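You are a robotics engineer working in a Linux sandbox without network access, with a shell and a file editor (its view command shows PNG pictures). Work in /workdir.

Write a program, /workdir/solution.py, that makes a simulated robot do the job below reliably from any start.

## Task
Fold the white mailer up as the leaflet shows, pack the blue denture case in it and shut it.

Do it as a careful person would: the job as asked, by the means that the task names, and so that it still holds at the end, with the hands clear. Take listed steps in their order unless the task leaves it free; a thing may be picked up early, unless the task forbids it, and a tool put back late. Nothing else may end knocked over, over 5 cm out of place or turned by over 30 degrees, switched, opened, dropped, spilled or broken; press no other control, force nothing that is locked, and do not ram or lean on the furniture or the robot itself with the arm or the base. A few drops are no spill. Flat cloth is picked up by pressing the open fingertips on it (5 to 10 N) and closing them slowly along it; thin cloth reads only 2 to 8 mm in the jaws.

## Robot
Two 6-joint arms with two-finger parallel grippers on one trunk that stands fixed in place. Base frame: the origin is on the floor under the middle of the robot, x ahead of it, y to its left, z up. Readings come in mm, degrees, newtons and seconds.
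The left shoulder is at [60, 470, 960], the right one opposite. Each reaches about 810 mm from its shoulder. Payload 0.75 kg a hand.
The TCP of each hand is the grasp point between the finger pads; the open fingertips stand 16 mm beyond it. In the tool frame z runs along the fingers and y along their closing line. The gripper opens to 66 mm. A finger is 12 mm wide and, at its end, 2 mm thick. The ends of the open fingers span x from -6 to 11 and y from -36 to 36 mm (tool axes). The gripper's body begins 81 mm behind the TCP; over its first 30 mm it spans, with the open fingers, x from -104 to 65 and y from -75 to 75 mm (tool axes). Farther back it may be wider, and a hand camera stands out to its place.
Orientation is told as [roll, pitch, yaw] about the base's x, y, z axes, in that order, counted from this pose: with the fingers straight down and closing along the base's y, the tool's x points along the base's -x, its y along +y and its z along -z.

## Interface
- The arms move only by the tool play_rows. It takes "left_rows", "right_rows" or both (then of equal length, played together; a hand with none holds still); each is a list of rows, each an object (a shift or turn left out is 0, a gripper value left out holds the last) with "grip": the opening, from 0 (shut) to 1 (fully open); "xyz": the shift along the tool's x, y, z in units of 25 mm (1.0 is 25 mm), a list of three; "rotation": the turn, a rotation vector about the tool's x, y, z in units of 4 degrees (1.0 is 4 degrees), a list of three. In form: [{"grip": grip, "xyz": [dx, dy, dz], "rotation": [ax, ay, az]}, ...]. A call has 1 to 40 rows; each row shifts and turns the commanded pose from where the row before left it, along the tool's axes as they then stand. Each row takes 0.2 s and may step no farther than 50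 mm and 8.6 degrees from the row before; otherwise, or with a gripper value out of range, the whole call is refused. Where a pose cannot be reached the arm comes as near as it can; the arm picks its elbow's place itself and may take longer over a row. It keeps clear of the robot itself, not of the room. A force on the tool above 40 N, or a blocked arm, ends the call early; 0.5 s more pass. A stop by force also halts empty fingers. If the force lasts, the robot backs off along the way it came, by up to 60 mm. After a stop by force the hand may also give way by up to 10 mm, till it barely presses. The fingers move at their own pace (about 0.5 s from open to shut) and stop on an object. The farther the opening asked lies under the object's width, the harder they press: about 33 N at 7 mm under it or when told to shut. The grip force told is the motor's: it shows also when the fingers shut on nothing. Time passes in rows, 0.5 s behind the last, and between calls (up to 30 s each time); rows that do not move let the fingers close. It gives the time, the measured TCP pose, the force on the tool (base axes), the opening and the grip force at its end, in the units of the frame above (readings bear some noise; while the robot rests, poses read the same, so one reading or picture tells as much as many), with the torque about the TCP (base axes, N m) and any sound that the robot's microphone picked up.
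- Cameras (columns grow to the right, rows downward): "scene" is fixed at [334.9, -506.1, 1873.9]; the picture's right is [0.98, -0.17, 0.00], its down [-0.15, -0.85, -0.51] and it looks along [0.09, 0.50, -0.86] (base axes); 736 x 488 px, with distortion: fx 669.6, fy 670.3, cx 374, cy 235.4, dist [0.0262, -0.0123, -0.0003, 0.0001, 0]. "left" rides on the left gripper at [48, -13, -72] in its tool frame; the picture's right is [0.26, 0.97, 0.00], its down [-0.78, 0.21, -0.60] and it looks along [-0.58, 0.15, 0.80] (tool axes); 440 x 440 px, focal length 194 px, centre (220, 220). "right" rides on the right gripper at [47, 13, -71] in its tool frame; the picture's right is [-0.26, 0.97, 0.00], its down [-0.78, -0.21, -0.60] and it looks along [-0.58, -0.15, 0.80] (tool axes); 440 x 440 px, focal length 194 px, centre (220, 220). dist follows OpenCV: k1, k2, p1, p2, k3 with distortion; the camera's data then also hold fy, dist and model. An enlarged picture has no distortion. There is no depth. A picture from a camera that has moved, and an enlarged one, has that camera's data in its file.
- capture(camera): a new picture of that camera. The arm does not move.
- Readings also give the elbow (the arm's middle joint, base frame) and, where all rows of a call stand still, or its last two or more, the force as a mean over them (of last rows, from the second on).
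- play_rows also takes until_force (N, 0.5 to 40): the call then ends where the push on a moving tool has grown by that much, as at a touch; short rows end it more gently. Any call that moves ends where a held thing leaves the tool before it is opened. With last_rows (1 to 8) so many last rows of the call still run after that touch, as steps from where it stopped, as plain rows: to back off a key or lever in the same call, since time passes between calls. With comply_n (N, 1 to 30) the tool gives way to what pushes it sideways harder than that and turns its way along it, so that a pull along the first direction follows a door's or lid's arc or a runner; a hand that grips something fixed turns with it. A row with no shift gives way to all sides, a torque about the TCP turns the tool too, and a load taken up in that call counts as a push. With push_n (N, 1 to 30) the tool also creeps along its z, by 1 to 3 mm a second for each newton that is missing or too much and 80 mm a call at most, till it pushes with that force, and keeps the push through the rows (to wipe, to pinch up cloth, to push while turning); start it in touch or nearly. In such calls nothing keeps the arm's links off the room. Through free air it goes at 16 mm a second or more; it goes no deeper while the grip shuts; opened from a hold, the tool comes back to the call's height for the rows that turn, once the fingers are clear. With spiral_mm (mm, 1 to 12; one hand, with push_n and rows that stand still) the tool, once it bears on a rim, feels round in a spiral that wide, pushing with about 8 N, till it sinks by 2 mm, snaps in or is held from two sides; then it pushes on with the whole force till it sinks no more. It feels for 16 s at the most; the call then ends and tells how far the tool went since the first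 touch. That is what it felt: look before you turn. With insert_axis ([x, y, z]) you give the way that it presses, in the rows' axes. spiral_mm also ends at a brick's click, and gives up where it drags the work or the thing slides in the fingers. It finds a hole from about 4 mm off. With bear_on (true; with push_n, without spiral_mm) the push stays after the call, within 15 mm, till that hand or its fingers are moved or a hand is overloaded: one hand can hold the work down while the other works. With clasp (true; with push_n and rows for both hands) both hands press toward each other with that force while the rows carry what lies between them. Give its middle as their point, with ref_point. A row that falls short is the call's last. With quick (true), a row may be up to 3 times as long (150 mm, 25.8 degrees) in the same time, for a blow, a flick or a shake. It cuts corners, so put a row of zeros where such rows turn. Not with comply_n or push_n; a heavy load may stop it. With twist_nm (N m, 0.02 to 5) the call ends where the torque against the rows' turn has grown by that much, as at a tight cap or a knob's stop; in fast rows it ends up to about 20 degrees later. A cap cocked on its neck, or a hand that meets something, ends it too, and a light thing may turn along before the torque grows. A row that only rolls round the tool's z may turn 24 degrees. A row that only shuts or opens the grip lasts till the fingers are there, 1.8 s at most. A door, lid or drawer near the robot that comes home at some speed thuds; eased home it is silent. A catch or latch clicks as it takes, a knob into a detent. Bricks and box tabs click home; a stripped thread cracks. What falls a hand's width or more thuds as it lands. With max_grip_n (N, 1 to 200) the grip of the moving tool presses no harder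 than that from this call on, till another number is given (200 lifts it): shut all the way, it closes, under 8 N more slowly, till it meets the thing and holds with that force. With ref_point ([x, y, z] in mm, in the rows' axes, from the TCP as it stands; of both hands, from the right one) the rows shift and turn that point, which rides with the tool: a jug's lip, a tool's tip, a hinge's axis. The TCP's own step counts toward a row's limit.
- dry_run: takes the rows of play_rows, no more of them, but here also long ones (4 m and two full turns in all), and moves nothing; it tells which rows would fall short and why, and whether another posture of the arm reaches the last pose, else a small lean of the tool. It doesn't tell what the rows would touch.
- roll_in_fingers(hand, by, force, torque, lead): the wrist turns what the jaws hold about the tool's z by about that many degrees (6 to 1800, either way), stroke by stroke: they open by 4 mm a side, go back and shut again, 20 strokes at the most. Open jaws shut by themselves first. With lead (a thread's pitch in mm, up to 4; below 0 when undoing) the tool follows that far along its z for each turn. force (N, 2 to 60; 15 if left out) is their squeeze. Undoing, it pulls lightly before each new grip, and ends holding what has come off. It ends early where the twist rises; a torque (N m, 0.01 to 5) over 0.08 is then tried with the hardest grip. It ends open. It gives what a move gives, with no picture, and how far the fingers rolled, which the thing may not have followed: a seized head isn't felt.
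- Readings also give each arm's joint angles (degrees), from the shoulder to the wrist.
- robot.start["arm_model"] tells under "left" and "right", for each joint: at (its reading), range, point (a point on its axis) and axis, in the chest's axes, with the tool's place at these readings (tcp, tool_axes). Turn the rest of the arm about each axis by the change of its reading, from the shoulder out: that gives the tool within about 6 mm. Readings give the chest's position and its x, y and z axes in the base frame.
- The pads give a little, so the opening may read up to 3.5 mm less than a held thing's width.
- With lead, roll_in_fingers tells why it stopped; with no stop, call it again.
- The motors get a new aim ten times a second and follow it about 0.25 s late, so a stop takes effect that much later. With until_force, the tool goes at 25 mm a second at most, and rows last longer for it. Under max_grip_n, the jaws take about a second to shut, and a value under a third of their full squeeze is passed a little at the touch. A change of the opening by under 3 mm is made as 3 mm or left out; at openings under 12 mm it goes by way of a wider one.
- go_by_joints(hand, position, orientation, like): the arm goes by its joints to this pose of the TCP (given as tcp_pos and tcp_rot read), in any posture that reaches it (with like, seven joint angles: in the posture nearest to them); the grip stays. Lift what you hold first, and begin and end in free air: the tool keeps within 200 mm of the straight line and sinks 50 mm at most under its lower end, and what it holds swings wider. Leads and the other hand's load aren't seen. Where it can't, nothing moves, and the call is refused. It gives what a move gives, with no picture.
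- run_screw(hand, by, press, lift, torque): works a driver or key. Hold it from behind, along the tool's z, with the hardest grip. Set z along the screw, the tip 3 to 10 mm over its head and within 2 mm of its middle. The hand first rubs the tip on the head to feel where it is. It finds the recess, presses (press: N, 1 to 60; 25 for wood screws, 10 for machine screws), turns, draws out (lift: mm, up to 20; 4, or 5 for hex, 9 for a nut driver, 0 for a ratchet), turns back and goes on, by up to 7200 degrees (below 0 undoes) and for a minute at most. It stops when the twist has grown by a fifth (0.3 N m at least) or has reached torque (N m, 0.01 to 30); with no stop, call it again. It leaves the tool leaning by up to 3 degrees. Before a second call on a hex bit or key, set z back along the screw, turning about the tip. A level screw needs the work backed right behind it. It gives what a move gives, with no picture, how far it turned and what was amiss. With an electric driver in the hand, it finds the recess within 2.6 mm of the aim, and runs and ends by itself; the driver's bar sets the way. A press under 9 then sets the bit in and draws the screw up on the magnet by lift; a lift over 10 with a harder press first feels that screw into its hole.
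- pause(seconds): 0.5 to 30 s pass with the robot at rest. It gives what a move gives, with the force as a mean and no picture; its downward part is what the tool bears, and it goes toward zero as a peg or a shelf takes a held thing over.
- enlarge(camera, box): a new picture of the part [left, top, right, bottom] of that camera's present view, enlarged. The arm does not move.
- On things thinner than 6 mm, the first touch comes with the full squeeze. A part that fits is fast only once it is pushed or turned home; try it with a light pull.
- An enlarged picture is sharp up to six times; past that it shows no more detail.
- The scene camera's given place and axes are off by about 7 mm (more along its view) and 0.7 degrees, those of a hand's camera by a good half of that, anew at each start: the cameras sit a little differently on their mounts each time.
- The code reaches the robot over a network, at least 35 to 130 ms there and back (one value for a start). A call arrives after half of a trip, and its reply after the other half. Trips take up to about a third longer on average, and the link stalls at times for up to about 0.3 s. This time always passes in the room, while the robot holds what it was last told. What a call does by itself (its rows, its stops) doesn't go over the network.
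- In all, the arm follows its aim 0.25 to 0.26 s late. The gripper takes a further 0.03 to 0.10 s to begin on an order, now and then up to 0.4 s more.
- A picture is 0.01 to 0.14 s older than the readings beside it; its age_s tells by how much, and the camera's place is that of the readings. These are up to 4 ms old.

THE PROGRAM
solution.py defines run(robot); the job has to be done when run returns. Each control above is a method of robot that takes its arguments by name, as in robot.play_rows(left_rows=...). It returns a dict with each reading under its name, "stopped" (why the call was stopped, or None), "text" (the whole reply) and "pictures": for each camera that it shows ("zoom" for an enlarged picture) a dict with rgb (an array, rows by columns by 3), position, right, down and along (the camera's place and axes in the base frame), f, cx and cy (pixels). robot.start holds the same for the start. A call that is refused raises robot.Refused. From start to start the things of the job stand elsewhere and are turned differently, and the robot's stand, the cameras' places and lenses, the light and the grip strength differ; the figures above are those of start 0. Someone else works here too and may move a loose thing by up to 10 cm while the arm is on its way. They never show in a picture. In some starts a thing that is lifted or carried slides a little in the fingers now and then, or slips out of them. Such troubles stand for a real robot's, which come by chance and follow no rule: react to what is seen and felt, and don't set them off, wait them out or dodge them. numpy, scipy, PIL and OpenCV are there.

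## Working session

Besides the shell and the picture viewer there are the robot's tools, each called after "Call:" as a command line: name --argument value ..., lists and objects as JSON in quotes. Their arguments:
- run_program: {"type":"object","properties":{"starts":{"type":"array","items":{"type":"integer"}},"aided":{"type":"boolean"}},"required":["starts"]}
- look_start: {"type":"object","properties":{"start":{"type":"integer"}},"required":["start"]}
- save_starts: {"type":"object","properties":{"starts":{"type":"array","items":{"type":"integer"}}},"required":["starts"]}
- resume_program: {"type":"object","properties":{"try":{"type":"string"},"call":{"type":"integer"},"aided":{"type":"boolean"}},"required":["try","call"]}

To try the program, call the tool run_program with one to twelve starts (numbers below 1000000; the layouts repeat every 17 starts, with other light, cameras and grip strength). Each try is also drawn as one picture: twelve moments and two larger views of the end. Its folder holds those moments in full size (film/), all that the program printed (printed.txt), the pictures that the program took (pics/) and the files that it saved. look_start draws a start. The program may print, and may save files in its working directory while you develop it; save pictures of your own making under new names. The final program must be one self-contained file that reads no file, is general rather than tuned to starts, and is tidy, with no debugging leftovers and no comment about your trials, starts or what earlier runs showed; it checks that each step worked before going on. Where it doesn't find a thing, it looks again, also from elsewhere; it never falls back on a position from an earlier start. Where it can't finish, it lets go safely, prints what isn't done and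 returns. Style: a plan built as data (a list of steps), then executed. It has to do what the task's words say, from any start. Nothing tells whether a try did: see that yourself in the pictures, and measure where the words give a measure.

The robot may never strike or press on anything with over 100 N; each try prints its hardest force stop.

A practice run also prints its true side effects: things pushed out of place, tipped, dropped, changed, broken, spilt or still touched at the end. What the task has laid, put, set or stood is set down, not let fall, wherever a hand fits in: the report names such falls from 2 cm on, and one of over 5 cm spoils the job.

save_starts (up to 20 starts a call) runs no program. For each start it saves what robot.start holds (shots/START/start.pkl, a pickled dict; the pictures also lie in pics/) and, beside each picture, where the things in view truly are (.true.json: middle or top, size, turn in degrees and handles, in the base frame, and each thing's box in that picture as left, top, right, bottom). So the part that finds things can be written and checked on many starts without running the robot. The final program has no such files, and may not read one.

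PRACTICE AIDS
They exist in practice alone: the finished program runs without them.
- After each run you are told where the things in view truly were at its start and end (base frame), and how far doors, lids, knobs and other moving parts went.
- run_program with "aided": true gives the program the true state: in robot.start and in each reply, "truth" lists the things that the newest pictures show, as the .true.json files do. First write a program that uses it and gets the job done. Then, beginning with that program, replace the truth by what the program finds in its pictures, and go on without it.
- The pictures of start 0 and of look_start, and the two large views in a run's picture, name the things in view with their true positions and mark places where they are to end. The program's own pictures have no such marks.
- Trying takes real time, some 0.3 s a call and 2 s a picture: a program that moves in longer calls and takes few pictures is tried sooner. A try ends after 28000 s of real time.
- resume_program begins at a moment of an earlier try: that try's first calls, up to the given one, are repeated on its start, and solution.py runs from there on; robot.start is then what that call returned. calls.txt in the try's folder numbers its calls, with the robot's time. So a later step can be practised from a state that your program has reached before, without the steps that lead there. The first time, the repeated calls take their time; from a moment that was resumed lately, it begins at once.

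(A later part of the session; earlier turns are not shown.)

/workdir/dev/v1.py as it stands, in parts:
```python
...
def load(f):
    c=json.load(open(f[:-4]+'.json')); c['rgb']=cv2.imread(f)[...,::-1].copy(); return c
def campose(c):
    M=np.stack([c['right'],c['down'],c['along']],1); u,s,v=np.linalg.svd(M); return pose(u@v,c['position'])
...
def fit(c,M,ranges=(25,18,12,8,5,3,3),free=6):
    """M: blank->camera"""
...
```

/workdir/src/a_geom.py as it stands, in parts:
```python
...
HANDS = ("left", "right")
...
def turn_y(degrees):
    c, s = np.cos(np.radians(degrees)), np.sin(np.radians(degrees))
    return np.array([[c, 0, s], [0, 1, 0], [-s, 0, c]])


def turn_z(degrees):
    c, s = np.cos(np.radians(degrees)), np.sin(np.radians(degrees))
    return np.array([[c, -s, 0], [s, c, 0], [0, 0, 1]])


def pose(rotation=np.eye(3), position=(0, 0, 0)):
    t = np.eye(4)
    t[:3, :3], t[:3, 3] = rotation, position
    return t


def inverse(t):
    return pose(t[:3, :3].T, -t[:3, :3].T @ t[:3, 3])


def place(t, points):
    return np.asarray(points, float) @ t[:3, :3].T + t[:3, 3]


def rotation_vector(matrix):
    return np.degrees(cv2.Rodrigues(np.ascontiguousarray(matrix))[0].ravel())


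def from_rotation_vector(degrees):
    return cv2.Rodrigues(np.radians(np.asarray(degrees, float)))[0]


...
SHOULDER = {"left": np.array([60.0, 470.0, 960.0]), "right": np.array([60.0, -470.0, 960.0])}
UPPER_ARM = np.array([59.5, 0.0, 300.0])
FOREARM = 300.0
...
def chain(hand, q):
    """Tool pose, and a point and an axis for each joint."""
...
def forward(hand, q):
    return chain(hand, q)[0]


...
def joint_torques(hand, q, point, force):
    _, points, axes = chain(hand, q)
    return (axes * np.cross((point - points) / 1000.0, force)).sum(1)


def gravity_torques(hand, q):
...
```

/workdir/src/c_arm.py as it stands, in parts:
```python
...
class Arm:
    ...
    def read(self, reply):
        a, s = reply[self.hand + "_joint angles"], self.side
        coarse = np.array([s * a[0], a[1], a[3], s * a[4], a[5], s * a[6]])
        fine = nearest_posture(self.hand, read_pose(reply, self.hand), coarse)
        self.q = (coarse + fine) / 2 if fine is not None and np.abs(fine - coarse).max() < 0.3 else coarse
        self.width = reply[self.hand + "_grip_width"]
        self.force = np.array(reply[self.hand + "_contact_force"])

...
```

Call:
run_program --starts '[10,7]' --aided true

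```text
start 10: the program ran to its end; ended at 195 s after 162 calls; force stops 0; side effects: none; picture: runs/014_start10/film.png
truly, at the start (base frame, mm): white mailer middle [429.0, 57.0, 741.0], turned -40.0 degrees; blue denture case middle [570.0, -127.0, 754.0], turned 92.0 degrees; white mailer inside top [431.0, 60.0, 743.0], turned -40.0 degrees; white mailer left back ear middle [404.0, 178.0, 741.0], turned to 0.0 degrees (shut 90.0, open 0.0); white mailer left wall top middle [325.0, 144.0, 741.0], turned to 0.0 degrees (shut 90.0, open 0.0); white mailer left outer wall middle [348.0, 125.0, 741.0], turned to -0.0 degrees (shut 90.0, open 0.0); white mailer left inner wall middle [303.0, 163.0, 741.0], turned to 0.0 degrees (shut 90.0, open 0.0); white mailer left lid wing middle [463.0, 231.0, 741.0], turned to 0.0 degrees (shut 90.0, open 0.0); white mailer back wall middle [479.0, 117.0, 741.0], turned to -0.0 degrees (shut 90.0, open 0.0); white mailer left front ear middle [305.0, 61.0, 741.0], turned to -0.0 degrees (shut 90.0, open 0.0); white mailer lid middle [528.0, 175.0, 741.0], turned to -0.0 degrees (shut 90.0, open 0.0); white mailer front wall middle [379.0, -2.0, 741.0], turned to 0.0 degrees (shut 90.0, open 0.0); white mailer tuck flap middle [575.0, 231.0, 741.0], turned to -0.0 degrees (shut 90.0, open 0.0); white mailer right front ear middle [454.0, -64.0, 741.0], turned to -0.0 degrees (shut 90.0, open 0.0); white mailer right back ear middle [552.0, 53.0, 741.0], turned to 0.0 degrees (shut 90.0, open 0.0); white mailer right lid wing middle [594.0, 120.0, 741.0], turned to 0.0 degrees (shut 90.0, open 0.0)
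truly, at the end (base frame, mm): white mailer middle [429.0, 57.0, 741.0], turned -40.0 degrees; blue denture case middle [570.0, -127.0, 754.0], turned 92.0 degrees; white mailer inside top [431.0, 60.0, 743.0], turned -40.0 degrees; white mailer right outer wall middle [509.0, -11.0, 741.0], turned to -0.0 degrees (shut 90.0, open 0.0); white mailer right wall top middle [532.0, -30.0, 741.0], turned to -0.0 degrees (shut 90.0, open 0.0); white mailer right inner wall middle [554.0, -49.0, 741.0], turned to -0.0 degrees (shut 90.0, open 0.0); white mailer right back ear middle [552.0, 53.0, 741.0], turned to 0.0 degrees (shut 90.0, open 0.0); white mailer right front ear middle [454.0, -64.0, 741.0], turned to -0.0 degrees (shut 90.0, open 0.0); white mailer back wall middle [479.0, 117.0, 741.0], turned to -0.0 degrees (shut 90.0, open 0.0); white mailer front wall middle [379.0, -2.0, 741.0], turned to 0.0 degrees (shut 90.0, open 0.0); white mailer right lid wing middle [594.0, 120.0, 741.0], turned to 0.0 degrees (shut 90.0, open 0.0); white mailer lid middle [528.0, 175.0, 741.0], turned to -0.0 degrees (shut 90.0, open 0.0); white mailer left outer wall middle [348.0, 125.0, 741.0], turned to -0.0 degrees (shut 90.0, open 0.0); white mailer left back ear middle [404.0, 178.0, 741.0], turned to 0.0 degrees (shut 90.0, open 0.0); white mailer left front ear middle [305.0, 61.0, 741.0], turned to -0.0 degrees (shut 90.0, open 0.0); flask middle middle [710.0, -153.0, 750.0], turned -45.0 degrees
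truly, parts that move: white mailer left back ear turns from 90 (shut) to 0 (open) degrees: 0 at the start, 0 to 0 on the way, 0 at the end; white mailer left wall top turns from 90 (shut) to 0 (open) degrees: 0 at the start, 0 to 0 on the way, 0 at the end; white mailer left outer wall turns from 90 (shut) to 0 (open) degrees: -0 at the start, -0 to -0 on the way, -0 at the end; white mailer left inner wall turns from 90 (shut) to 0 (open) degrees: 0 at the start, 0 to 0 on the way, 0 at the end; white mailer left lid wing turns from 90 (shut) to 0 (open) degrees: 0 at the start, 0 to 0 on the way, 0 at the end; white mailer back wall turns from 90 (shut) to 0 (open) degrees: -0 at the start, -0 to -0 on the way, -0 at the end; white mailer left front ear turns from 90 (shut) to 0 (open) degrees: -0 at the start, -0 to -0 on the way, -0 at the end; white mailer lid turns from 90 (shut) to 0 (open) degrees: -0 at the start, -0 to -0 on the way, -0 at the end
.4]
left [ -54.3   56.3   46.2    5.3   71.1 -118.3] [ 0.  -0.1 -0.1  0.1  0.1  0.1]
left [-43.5  42.4  74.3   5.   64.3  17.5] [ 0.1 -0.   0.1  0.  -0.2  0.1]
left [-50.2  23.  114.7  40.9  33.7 -20.8] [ 0.1 -0.2  0.1 -0.1  0.   0.1]
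left [-44.5  33.5  93.7 -31.3  54.3 -82.7] [ 0.2 -0.2  0.1 -0.   0.3  0.1]
left [-49.   36.8  77.4 -13.6  58.3 -48.3] [ 0.1 -0.  -0.  -0.3  0.1  0.1]
left [-37.3  24.6 100.2   3.   47.6 -18.7] [-0.1 -0.3  0.4  0.1 -0.4  0.1]
left [-35.9  31.  107.  -75.3  28.3  66.8] [-0.  -0.3  0.1  0.5 -0.1 -0.7]
left [-61.5  42.   74.7  32.3  65.2  82.3] [ 0.2 -0.3  0.5  0.1 -0.1 -0.1]
left [ -53.3   56.3   51.2 -149.5  -79.9 -111.4] [ 0.1 -0.4  0.4  0.1  0.  -0. ]
left [-41.   49.1  62.3 -12.9  61.2 126.1] [-0.1 -0.1 -0.2  0.   0.4 -0.1]
right [50.2 46.9 64.6 13.3 54.6 24.7] [ 0.1 -0.2  0.3 -0.2 -0.   0.3]
right [  43.9   38.    81.5 -150.2  -38.2 -152.8] [0.  0.  0.1 0.1 0.4 0.1]
right [ 60.1  57.1  39.1 -13.9  86.2  20.3] [-0.2 -1.   1.5 -0.1 -0.2  0.1]
right [  45.9   53.1   48.3   -3.    71.6 -124. ] [ 0.1 -0.8  1.4 -0.3 -1.   0.1]
right [ 65.6  50.4  59.7 -18.9  52.3  -7.8] [ 0.1 -0.2 -0.1 -0.2  0.2  0. ]
right [ 41.5  43.6  72.8  22.9  34.9 -92.2] [ 0.1 -0.5  0.4 -0.1 -0.1  0. ]
right [ 65.9  56.1  46.2 -28.9  70.1 142.2] [-0.1 -0.3  0.1 -0.2  0.   0.2]
right [ 58.6  45.7  70.2 -13.5  47.8 -64.5] [-0.1 -0.4  0.4 -0.4 -0.  -0.1]
right [ 58.6  50.1  63.1  27.   46.  112.7] [-0.1 -0.2 -0.2 -0.   0.1  0.3]
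right [56.  38.5 81.4  7.6 29.3 50.7] [-0.  -0.3  0.3 -0.2 -0.1  0.3]
right [ 51.4  50.8  56.3   5.6  57.8 -68.1] [-0.2 -0.5  0.7  0.1 -0.1 -0.2]
right [  46.7   57.7   47.9   31.5   49.1 -110.3] [ 0.  -0.2  0.4 -0.2  0.1  0.2]
right [  36.8   48.4   73.6   51.9   35.5 -130.8] [ 0.1 -0.1 -0.2 -0.7  0.3  1. ]
right [ 54.3  47.6  68.6 -31.   51.2 -89.8] [ 0.1 -0.2  0.  -0.2  0.3  0.2]
right [  33.7   54.7   63.3   62.3   59.7 -105.7] [ 0.1  0.1 -0.3  0.2 -0.   0.1]
right [  42.7   53.5   61.7 -139.4  -45.3  -58.1] [-0.1 -0.  -0.3  0.2  0.1 -0. ]
right [  41.5   44.    75.6 -130.5  -40.6    6.1] [ 0.1 -0.4  0.2 -0.3 -0.1  0.5]
right [ 58.8  51.8  58.8 -21.3  48.8 109.5] [-0.  -0.3  0.5  0.1 -0.4  0.4]
right [ 51.9  45.3  68.9 145.  -44.9 127.4] [ 0.  -0.6  0.6 -0.1  0.2  0.2]
right [ 59.5  48.6  62.4 162.1 -54.5  99.8] [-0.  -0.2  0.4 -0.   0.1  0.1]
right [  45.6   53.3   51.2   10.    73.8 -110.7] [ 0.1 -0.1  0.1 -0.2  0.3  0.4]
right [ 35.3  51.2  66.7  63.8  41.1 -99.3] [ 0.  -0.6  0.7  0.5 -0.4 -0.7]
[429.0, 57.0, 741.0] y-40.0 t0

start 7: the program ran to its end; ended at 204 s after 162 calls; force stops 0; side effects: none; picture: runs/014_start7/film.png
truly, at the start (base frame, mm): white mailer middle [419.0, 47.0, 741.0], turned -56.0 degrees; blue denture case middle [651.0, -92.0, 754.0], turned -106.0 degrees; white mailer inside top [423.0, 49.0, 743.0], turned -56.0 degrees; white mailer left inner wall middle [327.0, 182.0, 741.0], turned to -0.0 degrees (shut 90.0, open 0.0); white mailer left wall top middle [343.0, 158.0, 741.0], turned to -0.0 degrees (shut 90.0, open 0.0); white mailer left outer wall middle [360.0, 134.0, 741.0], turned to -0.0 degrees (shut 90.0, open 0.0); white mailer left back ear middle [428.0, 170.0, 741.0], turned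 to 0.0 degrees (shut 90.0, open 0.0); white mailer left front ear middle [301.0, 84.0, 741.0], turned to -0.0 degrees (shut 90.0, open 0.0); white mailer left lid wing middle [499.0, 205.0, 741.0], turned to 0.0 degrees (shut 90.0, open 0.0); white mailer back wall middle [484.0, 91.0, 741.0], turned to -0.0 degrees (shut 90.0, open 0.0); white mailer right front ear middle [411.0, -77.0, 741.0], turned to -0.0 degrees (shut 90.0, open 0.0); white mailer lid middle [547.0, 134.0, 741.0], turned to -0.0 degrees (shut 90.0, open 0.0); white mailer front wall middle [355.0, 3.0, 741.0], turned to 0.0 degrees (shut 90.0, open 0.0); white mailer right outer wall middle [478.0, -40.0, 741.0], turned to -0.0 degrees (shut 90.0, open 0.0); white mailer right wall top middle [495.0, -65.0, 741.0], turned to -0.0 degrees (shut 90.0, open 0.0); white mailer right inner wall middle [511.0, -89.0, 741.0], turned to -0.0 degrees (shut 90.0, open 0.0)
truly, at the end (base frame, mm): white mailer middle [422.0, 35.0, 742.0], turned -54.0 degrees; blue denture case middle [651.0, -92.0, 754.0], turned -106.0 degrees; white mailer inside top [425.0, 38.0, 743.0], turned -54.0 degrees; white mailer right front ear middle [417.0, -88.0, 742.0], turned to 0.0 degrees (shut 90.0, open 0.0); white mailer front wall middle [359.0, -10.0, 742.0], turned to 0.0 degrees (shut 90.0, open 0.0); white mailer right outer wall middle [483.0, -50.0, 742.0], turned to -0.0 degrees (shut 90.0, open 0.0); white mailer right wall top middle [501.0, -74.0, 742.0], turned to 0.1 degrees (shut 90.0, open 0.0); white mailer right inner wall middle [518.0, -98.0, 742.0], turned to 0.0 degrees (shut 90.0, open 0.0); white mailer right back ear middle [541.0, 1.0, 742.0], turned to 0.0 degrees (shut 90.0, open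 0.0); white mailer back wall middle [485.0, 81.0, 742.0], turned to -0.0 degrees (shut 90.0, open 0.0); white mailer left front ear middle [303.0, 69.0, 742.0], turned to 0.0 degrees (shut 90.0, open 0.0); white mailer left outer wall middle [361.0, 120.0, 742.0], turned to -0.0 degrees (shut 90.0, open 0.0); white mailer left back ear middle [427.0, 159.0, 742.0], turned to 0.0 degrees (shut 90.0, open 0.0); white mailer left wall top middle [343.0, 145.0, 742.0], turned to 0.0 degrees (shut 90.0, open 0.0); white mailer right lid wing middle [598.0, 56.0, 742.0], turned to 0.0 degrees (shut 90.0, open 0.0); white mailer lid middle [547.0, 125.0, 742.0], turned to -0.0 degrees (shut 90.0, open 0.0)
truly, parts that move: white mailer left inner wall turns from 90 (shut) to 0 (open) degrees: -0 at the start, -0 to -0 on the way, 0 at the end; white mailer left wall top turns from 90 (shut) to 0 (open) degrees: -0 at the start, -0 to -0 on the way, 0 at the end; white mailer left outer wall turns from 90 (shut) to 0 (open) degrees: -0 at the start, -0 to -0 on the way, -0 at the end; white mailer left back ear turns from 90 (shut) to 0 (open) degrees: 0 at the start, 0 to 0 on the way, 0 at the end; white mailer left front ear turns from 90 (shut) to 0 (open) degrees: -0 at the start, -0 to -0 on the way, 0 at the end; white mailer left lid wing turns from 90 (shut) to 0 (open) degrees: 0 at the start, 0 to 0 on the way, 0 at the end; white mailer back wall turns from 90 (shut) to 0 (open) degrees: -0 at the start, -0 to -0 on the way, -0 at the end; white mailer right front ear turns from 90 (shut) to 0 (open) degrees: -0 at the start, -0 to -0 on the way, 0 at the end
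-0.2 -0.1  0.4]
left [-36.6  31.9 105.4 -74.1  28.   64.8] [ 0.  -0.4  0.3  0.1  0.  -0.1]
left [-34.4  23.7 111.  121.3 -38.6 105.7] [ 0.1 -0.1 -0.   0.2 -0.2 -0.3]
left [-41.1  22.8 117.9 -68.2  23.9  73.3] [-0.1 -0.3  0.5 -0.1  0.3 -0.1]
left [-38.1  51.1  57.1  -8.8  71.4  85. ] [-0.  -0.1 -0.3 -0.   0.2 -0. ]
left [-29.7  46.3  80.3 -49.7  77.3  26.3] [-0.1 -0.  -0.  -0.2  0.2  0.2]
left [-38.6  22.2 112.5 -38.7  21.8  59.4] [-0.  -0.1 -0.1  0.4  0.1 -0.5]
left [-45.3  33.2  87.2   2.2  61.3 -67.7] [ 0.1 -0.2  0.1  0.1  0.  -0. ]
left [ -53.    47.6   61.8   -0.5   71.6 -115.7] [ 0.1 -0.3  0.3  0.1 -0.2 -0. ]
left [-46.   40.9  70.2   9.7  83.3 -41.9] [-0.  -0.2  0.  -0.1  0.4  0.3]
left [-54.2  53.6  58.9  45.1  50.4 119.6] [ 0.2 -0.3  0.  -0.2 -0.1  0.5]
right [ 53.7  56.9  40.    4.1  76.2 -74.8] [ 0.  -0.4  0.7  0.1 -0.3 -0.1]
right [ 66.3  51.9  56.8 -18.8  53.9  -7.5] [-0.  -0.4  0.6 -0.2 -0.5  0.2]
right [ 42.1  36.   87.2  27.1  28.5 -96.8] [ 0.1 -0.3  0.4 -0.6 -0.2  0.8]
right [ 55.7  52.5  49.9 -14.5  74.9 -52.2] [-0.1 -0.1 -0.1 -0.  -0.  -0.3]
right [ 39.6  36.9  86.2  41.5  30.9 -43.7] [ 0.  -0.3  0.3 -0.3  0.1  0.3]
right [ 60.1  52.3  47.8  -7.9  77.8 -13.7] [-0.1 -0.3  0.3  0.2  0.1 -0.3]
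right [  53.8   53.7   55.6  -15.7   53.2 -101.7] [-0.1 -0.4  0.   0.2  0.4 -0.5]
right [ 55.8  38.6  84.2  15.2  25.4 139.1] [-0.1 -0.3  0.4  0.2 -0.5 -0.1]
right [  50.8   55.4   55.4   17.6   35.4 -144.3] [-0.1 -0.4  0.7  0.3 -0.6 -0.3]
right [ 62.4  43.5  83.8 -61.3  51.4 -58.5] [ 0.1 -0.1  0.1 -0.2  0.2 -0.1]
right [ 47.4  51.2  57.3  -3.7  71.8 -71.3] [ 0.1 -0.2  0.2 -0.1  0.2  0.2]
right [ 47.7  49.2  60.8   2.2  67.6 -50.2] [ 0.1 -0.3  0.2 -0.1 -0.1  0.3]
right [54.4 42.6 69.3 -8.7 58.3 72.1] [-0.  -0.2  0.1 -0.  -0.  -0. ]
right [ 47.4  54.9  48.5   1.   77.  -63.7] [ 0.2 -0.5  0.3 -0.   0.1  0. ]
right [  33.9   48.    77.1   66.3   56.4 -113.2] [ 0.2 -0.3  0.1 -0.2  0.   0.5]
right [  42.8   48.2   72.4 -135.5  -41.2  -63.4] [-0.1  0.1 -0.1  0.2 -0.1 -0.3]
right [  42.4   39.3   84.7 -126.3  -37.2    1.4] [-0.  -0.4  0.4  0.2 -0.1 -0.1]
right [ 48.   55.8  45.8  11.5  67.  -67.8] [-0.2 -0.1 -0.3  0.2  0.3 -0.3]
right [ 59.7  48.2  65.9 -22.8  45.8 112.2] [-0.1 -0.3  0.2  0.   0.1  0. ]
right [47.2 46.2 68.9 27.1 53.1 64.3] [-0.1 -0.5  0.7  0.2 -0.2 -0.1]
right [  59.4   50.1   62.5  -36.3   52.7 -153.7] [-0.1  0.1 -0.3  0.3  0.3 -0.5]
right [ 59.4  41.9  80.6 -36.   43.8  63.1] [-0.2 -0.2 -0.1  0.3 -0.  -0.5]
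[422.0, 35.0, 742.0] y-54.0 t0
```

```bash
cd /workdir && cat > dev/cal1.py <<'E'
import sys
exec(open('/workdir/dev/v1.py').read().split("if __name__")[0]); exec(open('/workdir/src/c_arm.py').read())
out={}
for run in ('014_start10','014_start7'):
    L=pickle.load(open(f'/workdir/runs/{run}/log.pkl','rb')); data=[]
    for h in HANDS:
        D=[e['note'] for e in L if 'cmd' in e.get('note',{}) and e['note']['hand']==h]
        g=np.array([gravity_torques(h,d['q']) for d in D]); e=np.array([d['q']-d['cmd'] for d in D]); s=np.array([d['sense'] for d in D])
        for j in range(6):
            X=np.c_[np.ones(len(D)),g[:,j],-s[:,j],-s[:,j]*abs(g[:,j])]
            if j not in (1,2): X=X[:,:3]
            c=np.linalg.lstsq(X,e[:,j],rcond=None)[0]; print(run,h,j,c,'res',np.std(e[:,j]-X@c).round(2),'g',g[:,j].mean().round(2),g[:,j].std().round(2))
    last=None
    for e in L:
        for t in e['reply'].get('truth',[]):
            if t['name']=='white mailer':
                if last!=(t['centre'],t['yaw']): print(e['n'],e['name'],t['centre'],t['yaw'])
                last=(t['centre'],t['yaw'])
        if e['name']=='capture':
            h=e['note']['hand']; c=load(f"/workdir/runs/{run}/pics/{e['n']:03d}_{h}.png"); C=campose(c)
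            B=pose(turn_z(last[1]),(*last[0][:2],740))
            M,info=fit(c,inverse(C)@B); good=info['ok']&(abs(info['r'])<1)
            data.append(dict(h=h,n=e['n'],q=e['note']['q'],M=M,cov=info['cov'],C=C,B=B,ok=info['ok'].sum(),good=good.sum()))
    out[run]=data
    print([(d['ok'],d['good']) for d in data if d['good']<0.85*d['ok']])
pickle.dump(out,open('/workdir/dev/cal1.pkl','wb'))
E
python3 dev/cal1.py
```

```text
014_start10 left 0 [0.01 0.   0.22] res 0.13 g 0.0 0.0
014_start10 left 1 [0.01 0.15 0.1  0.08] res 0.16 g 8.26 1.03
014_start10 left 2 [ 0.31  0.07  1.12 -0.24] res 0.23 g 3.42 0.3
014_start10 left 3 [0.02 0.98 0.15] res 0.22 g 0.01 0.16
014_start10 left 4 [-0.05  0.93  0.16] res 0.19 g 0.02 0.12
014_start10 left 5 [0.02 0.   0.26] res 0.25 g 0.0 0.0
014_start10 right 0 [0.   0.   0.21] res 0.09 g 0.0 0.0
014_start10 right 1 [ 2.08 -0.08  1.77 -0.1 ] res 0.27 g 9.35 0.36
014_start10 right 2 [-4.22  1.31 -0.27  0.18] res 0.48 g 3.77 0.11
014_start10 right 3 [-0.14  0.68  0.03] res 0.24 g -0.07 0.21
014_start10 right 4 [-0.04  0.31  0.08] res 0.3 g 0.07 0.15
014_start10 right 5 [0.11 0.   0.29] res 0.3 g 0.0 0.0
1 go_by_joints [429.0, 57.0, 741.0] -40.0Traceback (most recent call last):
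  File "/workdir/dev/cal1.py", line 20, in <module>
    h=e['note']['hand']; c=load(f"/workdir/runs/{run}/pics/{e['n']:03d}_{h}.png"); C=campose(c)
                           ~~~~^^^^^^^^^^^^^^^^^^^^^^^^^^^^^^^^^^^^^^^^^^^^^^^^^^
  File "<string>", line 5, in load
FileNotFoundError: [Errno 2] No such file or directory: '/workdir/runs/014_start10/pics/004_left.json'
```

```bash
cd /workdir && ls runs/014_start10/pics | grep png | head -12; head -12 runs/014_start10/calls.txt; head -5 runs/014_start10/printed.txt; python3 -c "
import pickle
L=pickle.load(open('runs/014_start10/log.pkl','rb'))
print([(e['n'],e['name']) for e in L[:12]])"
```

```text
000_left.png
000_right.png
000_scene.png
005_left.png
009_left.png
013_left.png
015_left.png
018_left.png
022_left.png
026_left.png
028_left.png
031_left.png
1 2.0 s go_by_joints
2 6.4 s go_by_joints
3 7.8 s play_rows
4 7.9 s capture
5 11.9 s go_by_joints
6 13.3 s play_rows
7 13.4 s capture
8 16.3 s go_by_joints
9 17.6 s play_rows
10 17.7 s capture
11 18.6 s play_rows
12 18.7 s capture
left [-39.3  23.2 104.3 162.3 -42.4 129. ] [ 0.1 -0.4  0.4 -0.   0.   0.1]
left [-49.3  57.8  39.5   8.   80.2  64.1] [-0.1 -0.2  0.2  0.   0.2  0. ]
left [-46.9  43.5  68.8  -6.2  40.1 -96. ] [ 0.  -0.   0.2 -0.  -0.3  0.1]
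left [-56.9  31.2  85.9  -0.2  62.4 -84.7] [ 0.2 -0.3  0.3 -0.2 -0.2  0.2]
left [-29.3  34.5  89.1 -42.3  45.7 124. ] [ 0.1 -0.1  0.1 -0.2  0.1  0.4]
[(1, 'go_by_joints'), (2, 'go_by_joints'), (3, 'play_rows'), (4, 'capture'), (5, 'go_by_joints'), (6, 'play_rows'), (7, 'capture'), (8, 'go_by_joints'), (9, 'play_rows'), (10, 'capture'), (11, 'play_rows'), (12, 'capture')]
```

```bash
cd /workdir && python3 - <<'E'
s=open('dev/cal1.py').read()
s=s.replace("    last=None\n","    last=None; files=[f for f in sorted(glob.glob(f'/workdir/runs/{run}/pics/*.png')) if '/000_' not in f]\n")
s=s.replace("""c=load(f"/workdir/runs/{run}/pics/{e['n']:03d}_{h}.png")""","c=load(files.pop(0))")
open('dev/cal1.py','w').write(s)
E
python3 dev/cal1.py | tail -22
cat > dev/cal2.py <<'E'
exec(open('/workdir/dev/v1.py').read().split("if __name__")[0]); exec(open('/workdir/src/c_arm.py').read())
from scipy.optimize import least_squares
out=pickle.load(open('/workdir/dev/cal1.pkl','rb'))
def six(e): return pose(from_rotation_vector(e[3:]),e[:3])
def chain2(h,q,dl):
    base=turn_z(q[0]); el=SHOULDER[h]+base@turn_y(q[1])@(UPPER_ARM+[0,0,dl[0]]); fore=base@turn_y(q[1]+q[2]); w=el+(FOREARM+dl[1])*fore[:,2]
    tool=fore@turn_z(q[3])@turn_y(q[4])@turn_z(q[5]); return pose(tool,w+200*tool[:,2])
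for run,data in out.items():
  for h in HANDS:
    D=[d for d in data if d['h']==h and d['good']>0.8*d['ok'] and d['good']>120]
    mount=inverse(forward(h,D[0]['q']))@D[0]['C']
    for name,use in (('off+mount+base',[0,1,2]),('+grav',[0,1,2,3]),('+grav+len',[0,1,2,3,4]),('+grav+scale',[0,1,2,3,5]),('+grav+sin',[0,1,2,3,5,6]),('+grav+backlash',[0,1,2,3,7])):
        sig=np.r_[[2]*6,[3,3,3,.5,.5,.5],[2,2,1,.3,.3,.5],[0.01,.3,.5,3,3,.01],[2,2],[1]*6,[1]*6,[0.01,0.01,0.01,1,1,.01]]; grp=np.r_[[0]*6,[1]*6,[2]*6,[3]*6,[4]*2,[5]*6,[6]*6,[7]*6]
        sig=sig*np.isin(grp,use)
        def model(x,d):
            q=d['q']; g=gravity_torques(h,q); qq=q+x[:6]+x[18:24]*g+x[26:32]*np.sin(np.radians(q))+x[32:38]*np.cos(np.radians(q))+x[38:44]*np.tanh(g/0.03)
            return chain2(h,qq,x[24:26])@mount@six(x[6:12])
        def res(z,raw=False):
            x=z*sig; R=[]
            for d in D:
                Ct=d['B']@six(x[12:18])@inverse(d['M']); Cm=model(x,d); tip=inverse(mount)[:3,3]
                R.append(np.r_[place(Ct,tip)-place(Cm,tip),rotation_vector(Ct[:3,:3]@Cm[:3,:3].T)])
            R=np.array(R)
            return R if raw else np.r_[(R/[.5,.5,.5,.2,.2,.2]).ravel(),z]
        s=least_squares(res,np.zeros(len(sig)),loss='soft_l1',max_nfev=8); R=res(s.x,True); x=s.x*sig
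        if name=='off+mount+base': print(run,h,len(D),'raw',res(0*s.x,True).mean(0),res(0*s.x,True).std(0))
        print('  ',name,R.std(0),'off',x[:6],'g',x[19:23], 'mount',x[6:12] if name=='+grav' else '', x[24:26] if 4 in use else '',x[26:38] if 5 in use else '',x[41:43] if 7 in use else '')
E
python3 dev/cal2.py
```

```text
014_start10 right 2 [-4.22  1.31 -0.27  0.18] res 0.48 g 3.77 0.11
014_start10 right 3 [-0.14  0.68  0.03] res 0.24 g -0.07 0.21
014_start10 right 4 [-0.04  0.31  0.08] res 0.3 g 0.07 0.15
014_start10 right 5 [0.11 0.   0.29] res 0.3 g 0.0 0.0
1 go_by_joints [429.0, 57.0, 741.0] -40.0
[(np.int64(328), np.int64(270)), (np.int64(334), np.int64(275))]
014_start7 left 0 [0.05 0.   0.23] res 0.09 g 0.0 0.0
014_start7 left 1 [-0.08  0.17  0.2   0.06] res 0.11 g 8.04 0.97
014_start7 left 2 [ 0.23  0.07  1.39 -0.33] res 0.19 g 3.34 0.28
014_start7 left 3 [-0.03  1.04  0.18] res 0.18 g 0.03 0.18
014_start7 left 4 [0.05 0.48 0.11] res 0.19 g -0.02 0.13
014_start7 left 5 [0.05 0.   0.31] res 0.22 g 0.0 0.0
014_start7 right 0 [-0.    0.    0.19] res 0.09 g 0.0 0.0
014_start7 right 1 [0.18 0.13 0.32 0.05] res 0.18 g 9.16 0.52
014_start7 right 2 [ 0.67 -0.04  3.56 -0.89] res 0.29 g 3.68 0.19
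014_start7 right 3 [0.08 0.83 0.16] res 0.24 g -0.02 0.2
014_start7 right 4 [ 0.03 -0.11  0.08] res 0.23 g 0.09 0.14
014_start7 right 5 [-0.08  0.    0.39] res 0.3 g 0.0 0.0
1 go_by_joints [419.0, 47.0, 741.0] -56.0
116 go_by_joints [415.0, 38.0, 742.0] -57.0
138 go_by_joints [422.0, 35.0, 742.0] -54.0
[]
014_start10 left 29 raw [ 4.13 -0.3  -8.78 -1.01  1.68  3.9 ] [3.87 3.71 2.7  0.7  0.9  0.43]
   off+mount+base [1.63 1.78 1.12 0.26 0.18 0.1 ] off [ 0.67  0.88 -0.66 -1.6   0.41 -2.51] g [0. 0. 0. 0.] mount    
   +grav [2.45 3.01 1.77 0.38 0.3  0.15] off [ 0.86  0.93 -0.64 -1.82  0.52 -2.26] g [ 0.06 -0.16 -0.53 -0.05] mount [-0.16  0.94  1.96  0.04  0.1  -0.1 ]   
   +grav+len [2.4  2.89 1.67 0.39 0.28 0.13] off [ 0.85  1.04 -0.52 -1.78  0.61 -2.31] g [ 0.05 -0.15 -0.53 -0.09] mount  [-0.22  0.42]  
   +grav+scale [2.21 2.61 1.53 0.38 0.25 0.14] off [ 0.65  1.05 -0.57 -1.76  0.62 -2.39] g [ 0.04 -0.15 -0.54 -0.18] mount   [-0.19 -0.09 -0.    0.07 -0.17  0.04  0.    0.    0.    0.    0.    0.  ] 
   +grav+sin [1.84 2.17 1.04 0.37 0.23 0.16] off [ 0.67  0.95 -0.48 -1.73  0.62 -2.73] g [ 0.01 -0.13 -0.33 -0.71] mount   [-0.27 -0.1   0.02  0.13 -0.16  0.08 -0.03  0.36 -0.14 -0.19 -0.18 -0.1 ] 
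   +grav+backlash [0.89 1.05 0.98 0.32 0.23 0.13] off [ 0.61  1.45  0.1  -1.65  0.45 -2.78] g [-0.12 -0.11 -0.49 -0.76] mount    [-0.11 -0.08]
014_start10 right 29 raw [-1.33 -0.3  -0.    1.02  0.04 -0.11] [4.07 4.83 1.86 1.01 0.94 0.9 ]
   off+mount+base [0.76 0.39 0.33 0.09 0.11 0.18] off [-0.11 -0.33  0.48  1.24 -1.84 -0.8 ] g [0. 0. 0. 0.] mount    
   +grav [0.87 0.45 0.35 0.08 0.1  0.18] off [-0.12 -0.36  0.43  1.27 -1.84 -0.8 ] g [-0.02  0.1   0.25 -0.09] mount [ 0.7  -3.33 -0.84  0.35  0.22  0.08]   
   +grav+len [0.77 0.39 0.33 0.09 0.1  0.18] off [-0.11 -0.01  0.38  1.26 -1.84 -0.8 ] g [-0.03  0.01  0.19  0.07] mount  [ 0.01 -0.37]  
   +grav+scale [0.73 0.3  0.33 0.09 0.11 0.19] off [-0.5  -0.35  0.55  1.2  -1.86 -0.75] g [-0.04  0.12  0.19 -0.19] mount   [ 0.52  0.07 -0.12 -0.04  0.17  0.07  0.    0.    0.    0.    0.    0.  ] 
   +grav+sin [0.7  0.37 0.27 0.08 0.1  0.2 ] off [-0.25 -0.24  0.5   1.08 -1.86 -0.77] g [-0.05  0.03  0.33 -0.03] mount   [ 0.53  0.22  0.18 -0.02  0.16  0.09 -0.4  -0.21  0.03  0.03  0.09  0.  ] 
   +grav+backlash [0.78 0.39 0.33 0.09 0.1  0.18] off [-0.11 -0.16  0.37  1.26 -1.83 -0.79] g [-0.02  0.04  0.2  -0.26] mount    [-0.    0.05]
014_start7 left 29 raw [-1.3   5.05  2.37 -0.63  0.89 -0.7 ] [4.17 3.82 2.06 0.65 0.74 0.27]
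   off+mount+base [0.45 0.52 0.51 0.23 0.11 0.15] off [ 0.63 -0.31  0.33 -1.28  0.27  1.78] g [0. 0. 0. 0.] mount    
   +grav [1.23 1.42 0.72 0.27 0.21 0.16] off [ 0.66 -0.18  0.46 -1.36  0.29  1.94] g [-0.05  0.04  0.59  0.07] mount [ 2.85 -2.15 -2.41  0.23 -0.08  0.01]   
   +grav+len [1.23 1.42 0.71 0.27 0.21 0.16] off [ 0.66 -0.17  0.46 -1.36  0.28  1.94] g [-0.05  0.04  0.58  0.07] mount  [ 0.08 -0.04]  
   +grav+scale [1.55 1.68 0.76 0.28 0.24 0.15] off [ 0.71 -0.15  0.43 -1.37  0.3   1.91] g [-0.05  0.05  0.45  0.1 ] mount   [ 0.1  -0.02  0.08 -0.25 -0.01 -0.04  0.    0.    0.    0.    0.    0.  ] 
   +grav+sin [1.17 1.21 0.67 0.28 0.24 0.13] off [ 0.52 -0.23  0.41 -1.24  0.27  1.89] g [-0.04  0.04  0.31  0.03] mount   [ 0.14  0.01  0.09 -0.24 -0.02 -0.04  0.33 -0.1  -0.05 -0.16  0.03  0.11] 
   +grav+backlash [1.24 1.45 0.73 0.27 0.21 0.16] off [ 0.65 -0.2   0.45 -1.35  0.3   1.91] g [-0.05  0.04  0.41 -0.1 ] mount    [0.07 0.04]
014_start7 right 29 raw [ 1.7   0.88 -8.46 -3.13 -2.12  4.14] [4.37 3.51 3.06 0.74 0.73 0.46]
   off+mount+base [0.86 1.06 0.42 0.11 0.13 0.25] off [ 0.61  0.74 -0.63 -2.97  1.   -2.68] g [0. 0. 0. 0.] mount    
   +grav [1.63 1.25 0.45 0.3  0.37 0.41] off [ 0.56  0.83 -0.83 -2.94  1.72 -2.88] g [ 0.07 -0.24 -0.46 -0.44] mount [ 0.37 -1.97  1.31  0.06  0.12 -0.14]   
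   +grav+len [1.58 1.21 0.41 0.31 0.35 0.4 ] off [ 0.56  0.75 -0.75 -2.91  1.7  -2.9 ] g [ 0.07 -0.22 -0.5  -0.49] mount  [0.32 0.57]  
   +grav+scale [1.33 1.2  0.42 0.26 0.35 0.32] off [ 0.69  0.85 -0.74 -2.92  1.51 -2.68] g [ 0.07 -0.24 -0.25 -0.37] mount   [-0.19 -0.03 -0.02  0.25  0.08  0.04  0.    0.    0.    0.    0.    0.  ] 
   +grav+sin [1.33 1.15 0.34 0.31 0.31 0.37] off [ 0.41  0.66 -0.78 -2.54  1.41 -2.71] g [ 0.08 -0.22 -0.13 -0.75] mount   [-0.12  0.02 -0.12  0.23  0.17  0.01  0.29  0.22 -0.15 -0.27  0.12 -0.  ] 
   +grav+backlash [1.72 1.28 0.46 0.3  0.38 0.43] off [ 0.58  0.83 -0.85 -2.95  1.76 -2.9 ] g [ 0.08 -0.25 -0.29 -0.31] mount    [ 0.01 -0.04]
```

```bash
cd /workdir && sed -i "s/loss='soft_l1',max_nfev=8/method='lm',max_nfev=400/; s/(('off+mount+base',\[0,1,2\]),('+grav',\[0,1,2,3\]).*):/(('off+mount+base',[0,1,2]),('+grav',[0,1,2,3]),('+grav+len',[0,1,2,3,4]),('+grav+backlash',[0,1,2,3,7])):/" dev/cal2.py && sed -i "s/if d\['h'\]==h and/if d['h']==h and (run[-1]=='0' or d['n']<116) and/" dev/cal2.py && time python3 dev/cal2.py
```

```text
014_start10 left 29 raw [ 4.13 -0.3  -8.78 -1.01  1.68  3.9 ] [3.87 3.71 2.7  0.7  0.9  0.43]
   off+mount+base [0.47 0.52 0.48 0.2  0.13 0.09] off [ 0.68 -0.47  0.24 -1.61  0.52 -2.69] g [0. 0. 0. 0.] mount    
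   +grav [0.42 0.46 0.45 0.21 0.14 0.08] off [ 0.67 -0.52  0.78 -1.58  0.54 -2.7 ] g [ 0.02 -0.21  0.1   0.28] mount [-0.69 -1.26 12.49  0.43  0.16 -0.07]   
   +grav+len [0.31 0.31 0.43 0.18 0.12 0.09] off [ 0.65 -0.85  0.3  -1.56  0.53 -2.73] g [ 0.04 -0.    0.09  0.16] mount  [1.76 3.52]  
   +grav+backlash [0.41 0.45 0.45 0.21 0.15 0.08] off [ 0.67 -0.52  0.75 -1.59  0.53 -2.71] g [ 0.02 -0.2  -0.04  0.12] mount    [0.03 0.02]
014_start10 right 29 raw [-1.33 -0.3  -0.    1.02  0.04 -0.11] [4.07 4.83 1.86 1.01 0.94 0.9 ]
   off+mount+base [0.63 0.33 0.35 0.09 0.11 0.18] off [-0.08 -0.09  0.01  1.21 -1.87 -0.76] g [0. 0. 0. 0.] mount    
   +grav [0.56 0.32 0.3  0.1  0.11 0.18] off [-0.08  0.56 -0.09  1.2  -1.87 -0.76] g [-0.05 -0.05 -0.05  0.35] mount [ 0.75 -3.84  0.1   0.33  0.23  0.09]   
   +grav+len [0.56 0.28 0.29 0.09 0.11 0.18] off [-0.07  0.4  -0.18  1.19 -1.86 -0.75] g [-0.05  0.02 -0.01  0.29] mount  [0.77 0.86]  
   +grav+backlash [0.56 0.32 0.3  0.1  0.11 0.18] off [-0.08  0.55 -0.06  1.2  -1.87 -0.77] g [-0.05 -0.06 -0.07  0.48] mount    [ 0.01 -0.02]
014_start7 left 29 raw [-1.3   5.05  2.37 -0.63  0.89 -0.7 ] [4.17 3.82 2.06 0.65 0.74 0.27]
   off+mount+base [0.38 0.52 0.45 0.21 0.11 0.15] off [ 0.61 -0.29  0.19 -1.35  0.23  1.69] g [0. 0. 0. 0.] mount    
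   +grav [0.32 0.51 0.44 0.19 0.11 0.14] off [ 0.63 -0.46  0.89 -1.41  0.27  1.71] g [ 0.03 -0.22  0.38  0.44] mount [ 3.96 -3.34 -3.7   0.27 -0.25 -0.17]   
   +grav+len [0.28 0.36 0.4  0.19 0.11 0.14] off [ 0.63 -0.05  0.4  -1.43  0.28  1.69] g [-0.01 -0.07  0.51  0.29] mount  [2.8  1.17]  
   +grav+backlash [0.32 0.5  0.43 0.19 0.11 0.14] off [ 0.64 -0.44  0.84 -1.42  0.27  1.72] g [ 0.02 -0.2   0.47  0.8 ] mount    [-0.02 -0.06]
014_start7 right 12 raw [ 1.02  1.37 -9.2  -3.33 -2.14  4.13] [2.88 3.34 2.1  0.31 0.5  0.5 ]
   off+mount+base [0.35 0.64 0.34 0.06 0.07 0.12] off [ 0.58  0.29 -0.07 -2.72  0.86 -2.59] g [0. 0. 0. 0.] mount    
   +grav [0.31 0.54 0.37 0.08 0.07 0.11] off [ 0.57  0.1   1.51 -2.73  1.03 -2.59] g [ 0.05 -0.54  0.01 -0.11] mount [ 0.08 -4.75  4.16 -0.09  0.16 -0.09]   
   +grav+len [0.27 0.35 0.19 0.07 0.07 0.11] off [ 0.56 -0.04  0.57 -2.7   1.07 -2.57] g [ 0.03 -0.18  0.14 -0.16] mount  [2.17 2.5 ]  
   +grav+backlash [0.32 0.53 0.37 0.08 0.06 0.11] off [ 0.57  0.11  1.5  -2.73  0.99 -2.59] g [ 0.05 -0.54 -0.24 -0.17] mount    [0.03 0.05]
real	0m23.129s
user	0m23.068s
sys	0m0.044s
```

```bash
cd /workdir && cat > dev/k1.py <<'E'
exec(open('/workdir/dev/v1.py').read().split("if __name__")[0]); exec(open('/workdir/src/c_arm.py').read())
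np.set_printoptions(precision=3)
for run in ('014_start10','014_start7'):
    L=pickle.load(open(f'/workdir/runs/{run}/log.pkl','rb'))
    for h in HANDS:
        D=[(e['note'],e['reply']) for e in L if 'cmd' in e.get('note',{}) and e['note']['hand']==h]
        tau=[]
        for d,r in D:
            T,p,a=chain(h,d['q']); F=np.array(r.get(h+'_mean force',r[h+'_contact_force'])); tau.append(joint_torques(h,d['q'],T[:3,3],F)+a@np.array(r[h+'_moment']))
        tau=np.array(tau); g=np.array([gravity_torques(h,d['q']) for d,_ in D]); e=np.array([d['q']-d['cmd'] for d,_ in D]); s=np.array([d['sense'] for d,_ in D])
        for j in range(6):
            X=np.c_[np.ones(len(D)),tau[:,j],g[:,j]]; c=np.linalg.lstsq(X,e[:,j],rcond=None)[0]
            print(run,h,j,c,'res',np.std(e[:,j]-X@c).round(2),'fric',(-(tau[:,j]-tau[:,j].mean())*s[:,j]).mean().round(3),np.std(tau[:,j]*s[:,j]).round(3),'mean',tau[:,j].mean().round(2))
E
python3 dev/k1.py
```

```text
014_start10 left 0 [0.034 0.135 0.   ] res 0.25 fric 0.105 0.367 mean 0.02
014_start10 left 1 [-1.267  0.584  0.273] res 0.6 fric 0.383 0.637 mean 0.19
014_start10 left 2 [0.039 0.266 0.146] res 0.27 fric 0.877 0.561 mean 0.18
014_start10 left 3 [0.006 0.913 0.957] res 0.23 fric 0.089 0.109 mean 0.02
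014_start10 left 4 [-0.063  0.086  0.718] res 0.24 fric 0.296 0.755 mean 0.05
014_start10 left 5 [0.005 4.612 0.   ] res 0.26 fric 0.045 0.029 mean -0.01
014_start10 right 0 [0.004 0.187 0.   ] res 0.2 fric 0.233 0.515 mean 0.03
014_start10 right 1 [-1.091  0.373  0.24 ] res 0.81 fric 0.269 0.735 mean 0.27
014_start10 right 2 [-5.438  0.267  1.627] res 0.53 fric 1.099 0.683 mean 0.21
014_start10 right 3 [-0.153  0.364  0.636] res 0.23 fric 0.012 0.176 mean -0.01
014_start10 right 4 [-0.052  0.05   0.161] res 0.3 fric 0.002 0.999 mean -0.13
014_start10 right 5 [0.101 3.977 0.   ] res 0.37 fric 0.033 0.038 mean 0.0
014_start7 left 0 [0.108 0.019 0.   ] res 0.24 fric 0.02 0.466 mean -0.1
014_start7 left 1 [-0.312  0.526  0.148] res 0.6 fric 0.168 0.492 mean 0.09
014_start7 left 2 [ 0.82   0.194 -0.108] res 0.27 fric 0.841 0.61 mean 0.32
014_start7 left 3 [0.037 0.442 0.789] res 0.23 fric 0.015 0.117 mean -0.02
014_start7 left 4 [0.063 0.129 0.443] res 0.19 fric 0.161 0.8 mean 0.14
014_start7 left 5 [0.095 4.465 0.   ] res 0.3 fric 0.032 0.037 mean 0.01
014_start7 right 0 [0.035 0.066 0.   ] res 0.2 fric 0.063 0.424 mean 0.08
014_start7 right 1 [-1.384  0.54   0.292] res 0.72 fric 0.253 0.62 mean 0.02
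014_start7 right 2 [-0.401  0.223  0.249] res 0.34 fric 1.166 0.444 mean -0.13
014_start7 right 3 [0.023 0.47  0.975] res 0.27 fric 0.024 0.117 mean -0.03
014_start7 right 4 [ 0.077  0.1   -0.22 ] res 0.22 fric 0.16 1.013 mean -0.23
014_start7 right 5 [-0.016  5.814  0.   ] res 0.39 fric 0.041 0.031 mean -0.0
```

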